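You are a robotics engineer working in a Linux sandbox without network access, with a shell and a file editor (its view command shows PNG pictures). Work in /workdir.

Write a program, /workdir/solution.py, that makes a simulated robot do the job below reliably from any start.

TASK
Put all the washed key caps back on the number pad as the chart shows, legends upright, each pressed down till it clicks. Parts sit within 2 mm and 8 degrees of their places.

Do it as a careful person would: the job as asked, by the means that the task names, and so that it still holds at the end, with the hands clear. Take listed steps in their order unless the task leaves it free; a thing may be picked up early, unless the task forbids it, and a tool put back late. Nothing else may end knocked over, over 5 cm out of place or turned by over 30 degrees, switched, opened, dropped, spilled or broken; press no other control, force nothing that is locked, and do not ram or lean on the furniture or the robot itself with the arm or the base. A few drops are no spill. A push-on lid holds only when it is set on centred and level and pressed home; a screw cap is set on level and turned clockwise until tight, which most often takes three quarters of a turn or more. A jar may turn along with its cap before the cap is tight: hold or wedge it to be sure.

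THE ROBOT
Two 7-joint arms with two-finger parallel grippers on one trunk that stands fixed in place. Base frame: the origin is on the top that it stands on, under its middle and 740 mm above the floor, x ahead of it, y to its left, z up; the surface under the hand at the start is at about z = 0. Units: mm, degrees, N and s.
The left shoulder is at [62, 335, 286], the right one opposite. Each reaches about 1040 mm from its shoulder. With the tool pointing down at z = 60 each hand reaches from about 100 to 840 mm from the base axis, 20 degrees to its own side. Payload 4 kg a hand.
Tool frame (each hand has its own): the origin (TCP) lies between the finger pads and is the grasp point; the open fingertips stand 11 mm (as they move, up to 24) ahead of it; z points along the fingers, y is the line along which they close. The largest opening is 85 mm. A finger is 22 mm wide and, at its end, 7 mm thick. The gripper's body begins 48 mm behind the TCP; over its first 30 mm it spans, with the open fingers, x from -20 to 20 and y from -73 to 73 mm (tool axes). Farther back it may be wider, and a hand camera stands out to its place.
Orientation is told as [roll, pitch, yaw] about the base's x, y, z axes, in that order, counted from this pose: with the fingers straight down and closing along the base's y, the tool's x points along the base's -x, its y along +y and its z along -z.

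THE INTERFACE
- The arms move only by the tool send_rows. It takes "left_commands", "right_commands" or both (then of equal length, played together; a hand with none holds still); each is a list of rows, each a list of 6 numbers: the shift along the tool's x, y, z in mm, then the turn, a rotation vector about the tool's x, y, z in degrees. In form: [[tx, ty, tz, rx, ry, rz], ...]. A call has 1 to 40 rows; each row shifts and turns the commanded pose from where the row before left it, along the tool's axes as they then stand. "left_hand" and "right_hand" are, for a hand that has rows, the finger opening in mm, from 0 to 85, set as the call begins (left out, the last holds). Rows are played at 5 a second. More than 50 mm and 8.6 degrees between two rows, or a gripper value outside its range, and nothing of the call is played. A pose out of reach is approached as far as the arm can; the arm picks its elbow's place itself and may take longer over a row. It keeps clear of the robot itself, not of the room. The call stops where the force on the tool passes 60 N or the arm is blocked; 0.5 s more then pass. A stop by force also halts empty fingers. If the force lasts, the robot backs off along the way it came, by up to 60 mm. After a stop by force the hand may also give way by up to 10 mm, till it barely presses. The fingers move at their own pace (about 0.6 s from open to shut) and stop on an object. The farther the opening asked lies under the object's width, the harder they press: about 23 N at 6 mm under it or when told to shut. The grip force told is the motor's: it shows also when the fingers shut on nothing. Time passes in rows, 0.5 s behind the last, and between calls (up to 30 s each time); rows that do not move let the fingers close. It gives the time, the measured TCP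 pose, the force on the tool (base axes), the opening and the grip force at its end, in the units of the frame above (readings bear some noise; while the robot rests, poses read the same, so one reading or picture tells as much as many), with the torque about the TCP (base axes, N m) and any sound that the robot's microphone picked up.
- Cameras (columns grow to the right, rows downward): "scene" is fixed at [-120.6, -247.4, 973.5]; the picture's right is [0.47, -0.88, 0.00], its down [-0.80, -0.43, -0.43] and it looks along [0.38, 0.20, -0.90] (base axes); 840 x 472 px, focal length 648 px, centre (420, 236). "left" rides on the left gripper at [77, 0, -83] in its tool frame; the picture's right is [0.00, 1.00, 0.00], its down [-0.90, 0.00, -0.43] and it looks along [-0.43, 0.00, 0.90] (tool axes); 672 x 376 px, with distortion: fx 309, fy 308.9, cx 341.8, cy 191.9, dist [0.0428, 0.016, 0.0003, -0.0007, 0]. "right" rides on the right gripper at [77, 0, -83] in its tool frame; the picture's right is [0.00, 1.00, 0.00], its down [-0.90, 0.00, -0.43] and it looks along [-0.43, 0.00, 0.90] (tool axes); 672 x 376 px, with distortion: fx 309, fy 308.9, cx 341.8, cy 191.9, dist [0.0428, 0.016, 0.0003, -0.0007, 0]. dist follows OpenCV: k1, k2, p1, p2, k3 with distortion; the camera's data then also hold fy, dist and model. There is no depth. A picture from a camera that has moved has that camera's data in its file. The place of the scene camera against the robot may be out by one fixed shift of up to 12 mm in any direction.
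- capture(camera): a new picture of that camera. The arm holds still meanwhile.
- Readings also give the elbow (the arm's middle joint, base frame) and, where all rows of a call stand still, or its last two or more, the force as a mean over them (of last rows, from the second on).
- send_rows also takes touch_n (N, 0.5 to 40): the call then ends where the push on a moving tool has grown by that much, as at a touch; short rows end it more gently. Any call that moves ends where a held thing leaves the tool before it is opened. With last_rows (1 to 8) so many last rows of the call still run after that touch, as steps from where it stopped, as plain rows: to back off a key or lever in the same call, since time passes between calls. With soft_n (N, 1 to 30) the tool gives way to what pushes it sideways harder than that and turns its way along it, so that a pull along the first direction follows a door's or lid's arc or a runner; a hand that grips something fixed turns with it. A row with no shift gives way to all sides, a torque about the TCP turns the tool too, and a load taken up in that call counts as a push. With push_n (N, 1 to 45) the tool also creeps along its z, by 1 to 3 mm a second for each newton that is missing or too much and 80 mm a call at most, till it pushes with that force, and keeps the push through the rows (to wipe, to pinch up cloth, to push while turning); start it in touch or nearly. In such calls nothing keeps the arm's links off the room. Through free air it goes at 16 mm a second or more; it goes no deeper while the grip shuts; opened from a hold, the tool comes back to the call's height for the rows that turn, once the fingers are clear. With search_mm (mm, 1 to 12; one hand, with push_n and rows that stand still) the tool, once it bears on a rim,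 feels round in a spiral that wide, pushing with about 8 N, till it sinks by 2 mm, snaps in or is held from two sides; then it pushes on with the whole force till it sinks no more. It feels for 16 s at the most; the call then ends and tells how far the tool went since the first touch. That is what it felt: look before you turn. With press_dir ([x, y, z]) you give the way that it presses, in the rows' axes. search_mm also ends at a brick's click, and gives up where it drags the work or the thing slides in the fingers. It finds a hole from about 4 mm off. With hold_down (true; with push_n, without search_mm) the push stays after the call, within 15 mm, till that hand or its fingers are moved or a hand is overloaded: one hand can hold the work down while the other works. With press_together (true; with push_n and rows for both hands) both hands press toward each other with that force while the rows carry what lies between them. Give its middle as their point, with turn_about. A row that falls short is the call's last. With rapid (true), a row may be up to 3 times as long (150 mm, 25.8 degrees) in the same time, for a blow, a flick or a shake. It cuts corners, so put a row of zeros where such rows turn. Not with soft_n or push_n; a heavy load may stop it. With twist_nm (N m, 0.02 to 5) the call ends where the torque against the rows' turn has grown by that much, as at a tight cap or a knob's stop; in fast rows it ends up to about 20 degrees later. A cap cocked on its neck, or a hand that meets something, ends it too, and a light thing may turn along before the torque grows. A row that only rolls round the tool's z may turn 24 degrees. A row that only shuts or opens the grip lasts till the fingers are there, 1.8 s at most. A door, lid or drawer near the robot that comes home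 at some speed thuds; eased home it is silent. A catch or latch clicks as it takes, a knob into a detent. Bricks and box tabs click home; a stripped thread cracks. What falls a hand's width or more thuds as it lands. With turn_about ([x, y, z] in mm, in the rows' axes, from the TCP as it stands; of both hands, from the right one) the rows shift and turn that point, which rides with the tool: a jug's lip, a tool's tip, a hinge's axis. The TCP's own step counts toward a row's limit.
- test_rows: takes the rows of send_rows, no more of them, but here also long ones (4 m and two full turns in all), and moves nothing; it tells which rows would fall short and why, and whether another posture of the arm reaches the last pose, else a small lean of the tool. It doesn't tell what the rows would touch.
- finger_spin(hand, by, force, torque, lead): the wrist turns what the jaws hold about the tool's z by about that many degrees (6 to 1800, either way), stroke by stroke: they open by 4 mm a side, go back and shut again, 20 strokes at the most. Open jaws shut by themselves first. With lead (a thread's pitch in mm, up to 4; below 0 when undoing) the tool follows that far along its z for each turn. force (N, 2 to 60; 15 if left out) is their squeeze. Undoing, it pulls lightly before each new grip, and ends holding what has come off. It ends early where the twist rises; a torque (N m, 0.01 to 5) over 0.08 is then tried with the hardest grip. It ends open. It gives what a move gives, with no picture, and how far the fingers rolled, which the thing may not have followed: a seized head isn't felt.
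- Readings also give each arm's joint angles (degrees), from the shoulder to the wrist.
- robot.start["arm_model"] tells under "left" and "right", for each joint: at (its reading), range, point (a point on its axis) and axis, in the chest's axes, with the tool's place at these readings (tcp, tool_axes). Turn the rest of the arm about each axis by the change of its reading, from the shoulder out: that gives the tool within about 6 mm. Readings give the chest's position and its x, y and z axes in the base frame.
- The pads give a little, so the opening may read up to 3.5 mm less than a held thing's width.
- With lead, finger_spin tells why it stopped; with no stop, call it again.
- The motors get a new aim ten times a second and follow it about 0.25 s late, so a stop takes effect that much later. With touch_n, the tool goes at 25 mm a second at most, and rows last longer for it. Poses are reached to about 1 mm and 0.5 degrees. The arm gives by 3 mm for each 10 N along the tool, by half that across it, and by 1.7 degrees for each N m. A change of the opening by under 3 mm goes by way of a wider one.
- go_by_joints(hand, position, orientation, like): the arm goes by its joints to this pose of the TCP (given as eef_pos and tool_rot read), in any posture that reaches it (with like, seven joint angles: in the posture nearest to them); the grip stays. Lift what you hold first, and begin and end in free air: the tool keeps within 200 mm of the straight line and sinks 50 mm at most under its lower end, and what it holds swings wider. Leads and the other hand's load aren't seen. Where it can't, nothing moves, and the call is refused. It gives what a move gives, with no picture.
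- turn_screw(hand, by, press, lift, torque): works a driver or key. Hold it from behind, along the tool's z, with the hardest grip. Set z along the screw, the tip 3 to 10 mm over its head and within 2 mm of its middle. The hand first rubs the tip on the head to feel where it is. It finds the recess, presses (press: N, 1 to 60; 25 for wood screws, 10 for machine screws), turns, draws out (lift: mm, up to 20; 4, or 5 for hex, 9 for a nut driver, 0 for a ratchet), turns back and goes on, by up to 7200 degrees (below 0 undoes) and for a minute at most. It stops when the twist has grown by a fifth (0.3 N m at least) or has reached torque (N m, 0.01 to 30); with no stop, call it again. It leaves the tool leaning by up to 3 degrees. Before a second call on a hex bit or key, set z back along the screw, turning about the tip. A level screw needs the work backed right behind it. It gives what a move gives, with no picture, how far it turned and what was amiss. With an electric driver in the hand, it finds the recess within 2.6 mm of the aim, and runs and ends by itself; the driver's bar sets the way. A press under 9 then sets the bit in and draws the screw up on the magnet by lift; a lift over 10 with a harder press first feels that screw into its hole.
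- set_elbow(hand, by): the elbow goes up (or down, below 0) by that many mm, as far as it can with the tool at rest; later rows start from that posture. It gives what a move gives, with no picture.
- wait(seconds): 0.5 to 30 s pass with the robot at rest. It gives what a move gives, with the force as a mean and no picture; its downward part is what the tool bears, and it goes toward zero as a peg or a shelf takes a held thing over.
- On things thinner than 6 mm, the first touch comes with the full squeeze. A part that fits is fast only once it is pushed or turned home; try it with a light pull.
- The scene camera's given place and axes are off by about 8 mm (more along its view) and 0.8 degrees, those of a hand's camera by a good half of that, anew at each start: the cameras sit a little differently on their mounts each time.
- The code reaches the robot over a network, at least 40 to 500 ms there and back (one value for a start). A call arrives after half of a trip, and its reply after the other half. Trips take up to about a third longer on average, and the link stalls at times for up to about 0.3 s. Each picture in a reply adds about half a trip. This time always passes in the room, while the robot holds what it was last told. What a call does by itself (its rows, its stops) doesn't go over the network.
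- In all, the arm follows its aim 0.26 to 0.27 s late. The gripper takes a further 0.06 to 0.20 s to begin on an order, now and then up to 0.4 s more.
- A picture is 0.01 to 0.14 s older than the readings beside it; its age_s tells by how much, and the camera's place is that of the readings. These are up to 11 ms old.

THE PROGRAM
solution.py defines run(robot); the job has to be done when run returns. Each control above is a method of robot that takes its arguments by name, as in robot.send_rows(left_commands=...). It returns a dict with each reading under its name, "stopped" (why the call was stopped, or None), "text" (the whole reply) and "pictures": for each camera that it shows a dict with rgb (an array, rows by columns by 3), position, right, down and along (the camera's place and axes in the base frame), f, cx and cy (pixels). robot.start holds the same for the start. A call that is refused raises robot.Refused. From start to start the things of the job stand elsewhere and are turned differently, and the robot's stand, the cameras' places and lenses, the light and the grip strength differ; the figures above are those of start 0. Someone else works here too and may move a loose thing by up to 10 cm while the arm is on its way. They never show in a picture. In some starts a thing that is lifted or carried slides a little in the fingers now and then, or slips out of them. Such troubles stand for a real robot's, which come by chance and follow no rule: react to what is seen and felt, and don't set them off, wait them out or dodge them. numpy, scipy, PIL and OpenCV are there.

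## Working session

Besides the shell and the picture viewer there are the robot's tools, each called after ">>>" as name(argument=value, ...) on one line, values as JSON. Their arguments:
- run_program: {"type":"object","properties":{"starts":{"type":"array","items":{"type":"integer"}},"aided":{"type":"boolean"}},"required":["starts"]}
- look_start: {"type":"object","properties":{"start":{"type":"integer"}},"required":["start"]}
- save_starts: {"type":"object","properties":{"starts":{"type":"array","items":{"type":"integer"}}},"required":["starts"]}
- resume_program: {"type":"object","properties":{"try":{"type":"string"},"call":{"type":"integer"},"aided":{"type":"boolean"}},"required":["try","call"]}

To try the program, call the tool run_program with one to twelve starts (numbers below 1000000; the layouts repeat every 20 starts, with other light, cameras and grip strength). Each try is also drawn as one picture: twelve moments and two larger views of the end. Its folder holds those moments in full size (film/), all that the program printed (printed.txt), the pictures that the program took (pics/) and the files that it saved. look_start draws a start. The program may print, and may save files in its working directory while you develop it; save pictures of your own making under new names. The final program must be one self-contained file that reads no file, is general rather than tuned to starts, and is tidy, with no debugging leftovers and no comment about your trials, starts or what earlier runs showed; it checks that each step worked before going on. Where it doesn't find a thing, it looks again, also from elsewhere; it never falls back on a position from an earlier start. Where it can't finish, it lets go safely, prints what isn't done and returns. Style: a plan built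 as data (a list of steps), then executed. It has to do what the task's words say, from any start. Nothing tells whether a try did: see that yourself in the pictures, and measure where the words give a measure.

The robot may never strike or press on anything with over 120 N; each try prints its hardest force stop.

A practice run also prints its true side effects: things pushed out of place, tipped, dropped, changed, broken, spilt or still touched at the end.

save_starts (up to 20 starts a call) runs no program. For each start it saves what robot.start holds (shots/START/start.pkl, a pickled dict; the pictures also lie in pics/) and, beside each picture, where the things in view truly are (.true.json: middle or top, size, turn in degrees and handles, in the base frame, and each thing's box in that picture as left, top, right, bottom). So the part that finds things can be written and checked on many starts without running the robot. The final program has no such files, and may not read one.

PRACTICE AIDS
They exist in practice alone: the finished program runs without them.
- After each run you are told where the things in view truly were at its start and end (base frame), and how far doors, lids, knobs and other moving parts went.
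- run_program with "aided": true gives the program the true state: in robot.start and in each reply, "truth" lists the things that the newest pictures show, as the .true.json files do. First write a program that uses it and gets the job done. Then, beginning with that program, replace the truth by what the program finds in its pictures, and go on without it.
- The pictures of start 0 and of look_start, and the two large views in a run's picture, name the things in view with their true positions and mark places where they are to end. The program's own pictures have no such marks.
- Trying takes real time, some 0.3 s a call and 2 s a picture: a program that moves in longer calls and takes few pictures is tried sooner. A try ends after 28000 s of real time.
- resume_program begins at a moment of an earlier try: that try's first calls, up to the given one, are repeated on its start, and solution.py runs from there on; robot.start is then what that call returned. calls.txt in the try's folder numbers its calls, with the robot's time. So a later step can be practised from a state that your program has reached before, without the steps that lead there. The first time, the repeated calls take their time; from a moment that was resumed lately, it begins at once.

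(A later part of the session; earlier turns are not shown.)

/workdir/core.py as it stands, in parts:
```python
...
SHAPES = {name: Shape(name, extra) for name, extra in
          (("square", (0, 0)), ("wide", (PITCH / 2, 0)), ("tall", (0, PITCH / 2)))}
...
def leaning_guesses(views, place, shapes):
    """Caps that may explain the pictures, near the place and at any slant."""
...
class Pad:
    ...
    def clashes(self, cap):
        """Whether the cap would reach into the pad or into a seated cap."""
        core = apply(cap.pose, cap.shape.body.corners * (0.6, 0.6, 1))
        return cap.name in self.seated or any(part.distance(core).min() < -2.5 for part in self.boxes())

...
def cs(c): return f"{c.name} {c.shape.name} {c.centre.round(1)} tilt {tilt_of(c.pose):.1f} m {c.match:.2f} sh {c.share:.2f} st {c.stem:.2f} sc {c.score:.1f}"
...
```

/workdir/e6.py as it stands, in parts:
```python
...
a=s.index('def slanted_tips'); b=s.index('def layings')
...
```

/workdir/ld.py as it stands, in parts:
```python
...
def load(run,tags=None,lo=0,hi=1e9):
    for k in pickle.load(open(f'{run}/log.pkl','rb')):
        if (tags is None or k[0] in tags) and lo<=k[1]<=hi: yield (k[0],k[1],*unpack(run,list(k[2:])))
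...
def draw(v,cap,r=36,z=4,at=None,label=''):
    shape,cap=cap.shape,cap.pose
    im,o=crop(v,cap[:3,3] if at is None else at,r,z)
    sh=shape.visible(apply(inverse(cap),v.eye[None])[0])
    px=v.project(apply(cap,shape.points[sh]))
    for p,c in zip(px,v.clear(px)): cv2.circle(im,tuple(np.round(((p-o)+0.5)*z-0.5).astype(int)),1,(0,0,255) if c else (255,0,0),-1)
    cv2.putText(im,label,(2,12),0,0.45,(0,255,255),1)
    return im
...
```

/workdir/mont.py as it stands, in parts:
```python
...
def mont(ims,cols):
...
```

View /workdir/v/a.png

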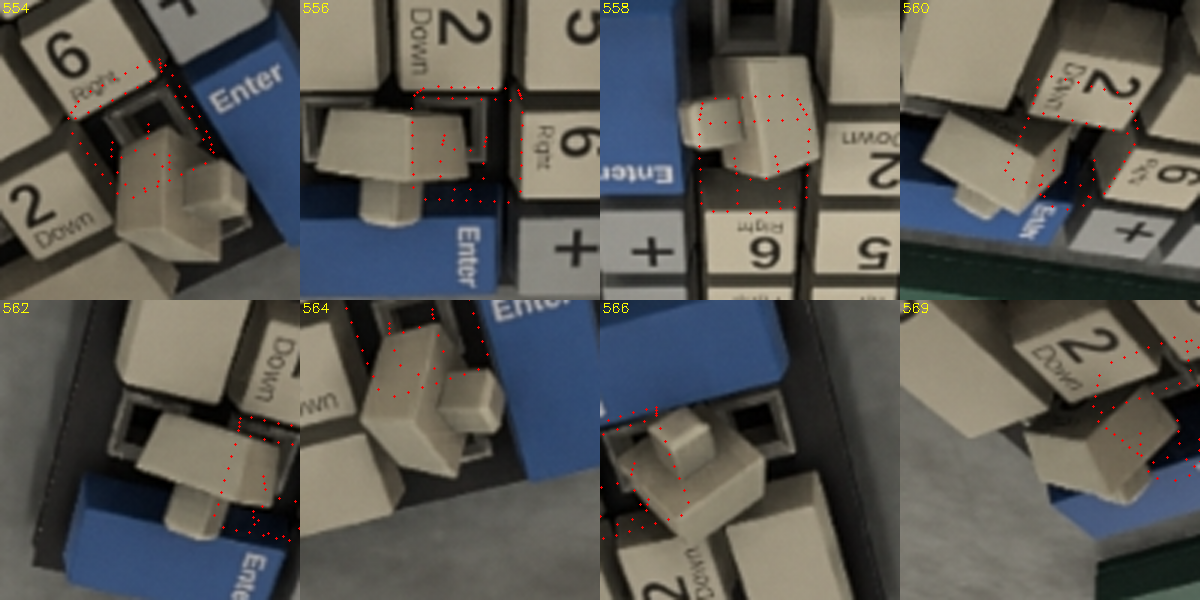

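```bash
cd /workdir; cat > t43.py <<'EOF'
from ld import *
np.set_printoptions(suppress=True,precision=1,linewidth=200)
run=sys.argv[1]; lo,hi=int(sys.argv[2]),int(sys.argv[3]); ims=[]
for _,n,views,cap,place,pad in load(run,['identify'],lo,hi):
    print(n,cs(cap),place)
    G=leaning_guesses(views[:3],[*place[:2],26.7],[SHAPES['square']])
    for g in G: print('   ',cs(g),pad.clashes(g))
    g=max(G,key=lambda g:g.score)
    for v in views: ims.append(draw(v,g,r=50,z=3,at=place,label=str(v.n)))
cv2.imwrite('v/a.png',mont(ims,4))
EOF
python3 t43.py runs/026_start310 552 600; cat parts/20_view.py
```

```text
560 None square [285.6 -69.1  23. ] tilt 172.8 m 0.00 sh 0.39 st 0.25 sc 4.3 [283.  -69.4  23.2]
    None square [273.8 -71.4  25.2] tilt 111.2 m 0.00 sh 0.77 st 0.61 sc 20.6 False
    None square [273.8 -71.4  25.3] tilt 111.4 m 0.00 sh 0.76 st 0.61 sc 20.2 False
    None square [273.8 -71.4  25.4] tilt 111.5 m 0.00 sh 0.76 st 0.61 sc 20.0 False
    None square [273.7 -71.4  25.2] tilt 111.2 m 0.00 sh 0.76 st 0.62 sc 20.0 False
    None square [273.7 -71.1  25.7] tilt 109.4 m 0.00 sh 0.48 st 0.45 sc 7.9 False
    None square [273.7 -71.4  25.6] tilt 112.3 m 0.00 sh 0.73 st 0.58 sc 18.8 False
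    None square [285.6 -68.8  23.5] tilt 17.0 m 0.18 sh 0.42 st 0.24 sc -8.8 False
    None square [273.  -61.6  22.5] tilt 80.1 m 0.30 sh 0.37 st 0.13 sc 2.7 False
569 None square [285.4 -70.1  24.1] tilt 176.7 m 0.00 sh 0.37 st 0.17 sc 3.1 [263.9 -69.5  23.2]
    None square [273.8 -71.2  25.6] tilt 111.3 m 0.00 sh 0.73 st 0.63 sc 19.5 False
    None square [273.7 -71.2  25.4] tilt 110.7 m 0.00 sh 0.72 st 0.61 sc 19.2 False
    None square [273.8 -71.1  25.7] tilt 111.7 m 0.00 sh 0.73 st 0.64 sc 19.4 False
    None square [273.8 -71.3  25.5] tilt 111.7 m 0.00 sh 0.73 st 0.62 sc 19.5 False
    None square [273.8 -71.2  25.6] tilt 111.2 m 0.00 sh 0.73 st 0.63 sc 19.4 False
    None square [273.8 -71.2  25.8] tilt 112.1 m 0.00 sh 0.73 st 0.65 sc 19.5 False
    None square [266.2 -70.6  19.9] tilt 9.8 m 0.25 sh 0.44 st 0.00 sc -6.3 False
    None square [272.5 -70.7  22.9] tilt 102.7 m 0.00 sh 0.43 st 0.46 sc 5.6 False
582 None square [283.9 -68.8  22. ] tilt 176.7 m 0.00 sh 0.37 st 0.25 sc 3.4 [282.7 -69.4  23.3]
    None square [273.8 -71.3  26.1] tilt 112.1 m 0.00 sh 0.72 st 0.63 sc 19.8 False
    None square [273.8 -71.3  26.2] tilt 112.4 m 0.00 sh 0.72 st 0.63 sc 19.8 False
    None square [273.8 -71.3  26.4] tilt 112.0 m 0.00 sh 0.71 st 0.61 sc 19.2 False
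    None square [273.6 -71.3  25.9] tilt 111.8 m 0.00 sh 0.71 st 0.59 sc 19.4 False
    None square [273.5 -71.4  25.7] tilt 112.6 m 0.00 sh 0.70 st 0.57 sc 19.0 False
    None square [294.2 -66.5  34.6] tilt 12.3 m 0.22 sh 0.44 st 0.00 sc -6.9 False
    None square [274.  -69.8  22.9] tilt 91.9 m 0.00 sh 0.47 st 0.35 sc 8.0 False
    None square [274.  -71.6  26.7] tilt 113.8 m 0.00 sh 0.62 st 0.50 sc 15.2 False
591 None square [285.5 -71.5  24.4] tilt 180.0 m 0.00 sh 0.34 st 0.21 sc 1.7 [263.6 -69.5  23.3]
    None square [273.6 -71.3  25.5] tilt 111.9 m 0.39 sh 0.77 st 0.56 sc 17.6 False
    None square [273.7 -71.3  25.9] tilt 113.6 m 0.40 sh 0.75 st 0.56 sc 18.5 False
    None square [273.6 -71.4  25.5] tilt 111.8 m 0.39 sh 0.76 st 0.53 sc 17.5 False
    None square [273.6 -71.4  25.4] tilt 111.4 m 0.37 sh 0.75 st 0.55 sc 16.9 False
    None square [273.7 -71.3  25.7] tilt 111.1 m 0.41 sh 0.73 st 0.53 sc 15.6 False
    None square [273.8 -71.6  26.6] tilt 115.9 m 0.41 sh 0.68 st 0.52 sc 15.8 False
    None square [275.1 -64.7  22.4] tilt 64.2 m 0.00 sh 0.46 st 0.14 sc 7.6 False
    None square [273.8 -68.1  26. ] tilt 88.7 m 0.25 sh 0.47 st 0.28 sc 3.0 False
595 None square [ 395.4 -299.8    8.8] tilt 96.8 m 0.00 sh 0.10 st 0.08 sc -7.0 [ 404.6 -298.5    9. ]
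    None square [ 392.7 -290.    32. ] tilt 126.1 m 0.00 sh 0.12 st 0.13 sc -7.9 False
    None square [ 394.4 -290.5   34.8] tilt 58.7 m 0.35 sh 0.11 st 0.03 sc -7.8 False
    None square [ 392.7 -291.3   34.8] tilt 32.3 m 0.17 sh 0.15 st 0.02 sc -18.8 False
    None square [ 392.6 -286.6   34.4] tilt 59.5 m 0.33 sh 0.13 st 0.03 sc -9.7 False
    None square [ 394.2 -291.4   34.7] tilt 56.5 m 0.20 sh 0.18 st 0.00 sc -17.8 False
    None square [ 392.9 -288.1   35.2] tilt 121.1 m 0.00 sh 0.11 st 0.14 sc -8.4 False
    None square [ 393.1 -293.5   34.1] tilt 26.9 m 0.16 sh 0.12 st 0.04 sc -18.1 False
    None square [ 391.8 -289.4   33.2] tilt 89.5 m 0.25 sh 0.16 st 0.29 sc -10.1 False
599 1 square [ 314.7 -331.5    9. ] tilt 0.0 m 0.95 sh 0.85 st 0.00 sc 29.7 [ 312. -330.   13.]
    None square [ 313.6 -330.8   19.5] tilt 159.8 m 0.00 sh 0.46 st 0.26 sc 7.6 False
    None square [ 316.7 -329.9   20.3] tilt 165.1 m 0.00 sh 0.42 st 0.23 sc 4.7 False
    None square [ 314.  -331.6   19.3] tilt 148.8 m 0.00 sh 0.43 st 0.25 sc 7.0 False
    None square [ 313.9 -332.8   19.1] tilt 159.7 m 0.00 sh 0.46 st 0.24 sc 6.6 False
    None square [ 311.8 -331.    21.5] tilt 147.2 m 0.00 sh 0.43 st 0.16 sc 5.8 False
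    None square [ 318.4 -328.5   19.1] tilt 153.6 m 0.00 sh 0.36 st 0.28 sc 2.5 False
    None square [ 311.9 -331.1   20.2] tilt 167.1 m 0.00 sh 0.40 st 0.19 sc 4.1 False
    None square [ 316.4 -332.    18.4] tilt 160.4 m 0.00 sh 0.41 st 0.23 sc 5.0 False


# ---------------------------------------------------------------- pictures

DIRECTIONS = 12
CAMERA_ERRORS = range(-21, 22, 7)   # how far along its axis a hand's camera may be from its given place


class View:
    """A picture and the camera that took it."""

    def __init__(self, picture, correction=np.eye(4), glow=0.0):
        self.rgb = picture["rgb"].astype(np.float32)
        self.gray = self.rgb.mean(2)
        axes = np.column_stack([picture["right"], picture["down"], picture["along"]])
        self.given = pose(Rotation.from_matrix(axes).as_matrix(), picture["position"])
        self.pose = self.given @ correction
        self.focal = np.array([picture["f"], picture.get("fy", picture["f"])])
        self.centre = np.array([picture["cx"], picture["cy"]])
        self.lens = picture.get("dist", np.zeros(5))
        self.glow = glow        # by how many pixels light things spread over dark ones
        self.covered = np.zeros(self.gray.shape, np.uint8)

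    @property
    def eye(self):
        return self.pose[:3, 3]

    def project(self, points):
        q = (points - self.eye) @ self.pose[:3, :3]
        depth = np.maximum(q[..., 2], 1.0)
        x, y = np.clip(q[..., 0] / depth, -3, 3), np.clip(q[..., 1] / depth, -3, 3)
        k1, k2, p1, p2, k3 = self.lens
        r2 = x * x + y * y
        gain = 1 + r2 * (k1 + r2 * (k2 + r2 * k3))
        u = x * gain + 2 * p1 * x * y + p2 * (r2 + 2 * x * x)
        v = y * gain + 2 * p2 * x * y + p1 * (r2 + 2 * y * y)
        return np.stack([u, v], -1) * self.focal + self.centre

    def scale(self, points):
        """Pixels for each mm, at the points."""
        return self.focal[0] / np.maximum((points - self.eye) @ self.pose[:3, 2], 1.0)

    def outline(self, corners):
        return cv2.convexHull(np.int32(np.rint(self.project(corners))))

    def behind(self, things):
        """The view with all that is covered which convex things hide; each is given by its corners."""
        view = copy.copy(self)
        view.covered = self.covered.copy()
        for corners in things:
            if ((corners - self.eye) @ self.pose[:3, 2]).min() > 15:
                cv2.fillConvexPoly(view.covered, self.outline(corners), 1)
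        return view

    def advanced(self, by):
        """The view with its camera so much farther along its axis."""
        view = copy.copy(self)
        view.pose = self.pose @ pose(position=by * Z)
        return view

    def uncovered(self):
        view = copy.copy(self)
        view.covered = np.zeros_like(self.covered)
        return view

    def clear(self, pixels):
        """Whether the pixels lie well inside the picture and are not covered."""
        last = np.subtract(self.gray.shape[::-1], 1)
        index = np.clip(np.rint(pixels), 0, last).astype(int)
        return np.all((index > 2) & (index < last - 2), -1) & (self.covered[index[..., 1], index[..., 0]] == 0)

    def overlooks(self, points):
        """Whether the points show in the picture, and from well above."""
        sight = self.eye - points
        return self.clear(self.project(points)) & (np.linalg.norm(sight[..., :2], axis=-1) < 1.3 * sight[..., 2])

    def sample(self, points, image=None):
        """The picture's values at a two-dimensional array of points in the room."""
        return pixel_values(self.gray if image is None else image, self.project(points))

    @cached_property
    def slopes(self):
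        """The products xx, xy and yy of the picture's slopes, relative to its brightness."""
        tones = cv2.GaussianBlur(np.log(self.rgb + 25), None, 0.8)
        dx, dy = (cv2.Sobel(tones, cv2.CV_32F, k, 1 - k) / 8 for k in (1, 0))
        return [cv2.GaussianBlur(part.mean(2), None, 0.5) for part in (dx * dx, dx * dy, dy * dy)]

    @cached_property
    def edges(self):
        """For each direction and pixel, how clearly an edge with that normal passes, from 0 to 255."""
        xx, xy, yy = self.slopes
        angles = np.linspace(0, 2 * np.pi, DIRECTIONS, endpoint=False, dtype=np.float32)[:, None, None]
        energy = xx + yy + 1e-12
        aligned = np.maximum(((xx - yy) * np.cos(angles) + 2 * xy * np.sin(angles)) / energy, 0) ** 2
        return (255 * aligned * energy / (energy + 0.018 ** 2)).astype(np.uint8)


def pixel_values(image, pixels):
    return cv2.remap(image, pixels.astype(np.float32), None, cv2.INTER_CUBIC,
                     borderMode=cv2.BORDER_REPLICATE)


def edge_profiles(view, image, points, outward, along, reach):
    """How the picture changes across model edges, every quarter of a pixel.

    Gives the edges' pixels, their normals in the picture, the offsets along these
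    and the fall of the picture's value at each offset.
    """
    pixels = view.project(points)
    tangent = unit(view.project(points + 0.1 * along) - pixels)
    normal = tangent[:, ::-1] * [-1, 1]
    side = np.sum((view.project(points + 0.1 * outward) - pixels) * normal, 1)
    normal *= np.where(side < 0, -1, 1)[:, None]
    steps = np.arange(-reach - 0.75, reach + 0.76, 0.25)
    line = pixels[:, None] + steps[:, None] * normal[:, None]
    values = np.mean([pixel_values(image, line + k * tangent[:, None]) for k in (-1, 0, 1)], 0)
    return pixels, normal, steps[3:-3], values[:, :-6] - values[:, 6:]


def peak_offsets(steps, strength):
    """Where each row peaks, to a fraction of a step, and how high; 0 for a peak at its end."""
    best = strength.argmax(1)
    index, rows = np.clip(best, 1, len(steps) - 2), np.arange(len(strength))
    a, b, c = (strength[rows, index + k] for k in (-1, 0, 1))
    fraction = np.clip(0.5 * (a - c) / np.minimum(a - 2 * b + c, -1e-6), -1, 1)
    return steps[index] + fraction * (steps[1] - steps[0]), b * (best == index)


@dataclass
class Marks:
    """Points of a thing, and for each a line in a picture on which it was seen to lie."""
    view: View
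    local: np.ndarray
    pixels: np.ndarray
    normals: np.ndarray
    weights: np.ndarray

    def misses(self, placed):
        return np.sum((self.view.project(apply(placed, self.local)) - self.pixels) * self.normals, -1)


def align(measure, placed, prior, reaches):
    """Fits a pose to the marks that measure(pose, reach) finds within each reach in turn.

    prior(poses) gives further errors, each in units of its spread.
    """
    probes = twist(np.vstack([np.zeros(6), 0.01 * np.eye(6)]))
    for reach in reaches:
        found = measure(placed, reach)
        weights = np.concatenate([marks.weights for marks in found])
        for _ in range(3):
            errors = np.hstack([marks.misses(placed @ probes) for marks in found] + [prior(placed @ probes)])
            miss, slope = errors[0], (errors[1:] - errors[0]) / 0.01
            trust = np.ones(len(miss))
            trust[:len(weights)] = 2 * weights / (1 + (miss[:len(weights)] / (0.3 + reach / 2)) ** 2)
            step = np.linalg.solve(slope * trust @ slope.T + 0.02 * np.eye(6), slope * trust @ miss)
            placed = placed @ twist(-step)
    return placed


def near_pose(expected, spread, axes=np.eye(3)):
    """A prior that holds a pose near the expected one, with spreads along and about the given axes."""
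    def prior(placed):
        change = pose(placed[..., :3, :3] @ expected[:3, :3].T, placed[..., :3, 3] - expected[:3, 3])
        return untwist(change) @ np.kron(np.eye(2), axes) / spread
    return prior
```

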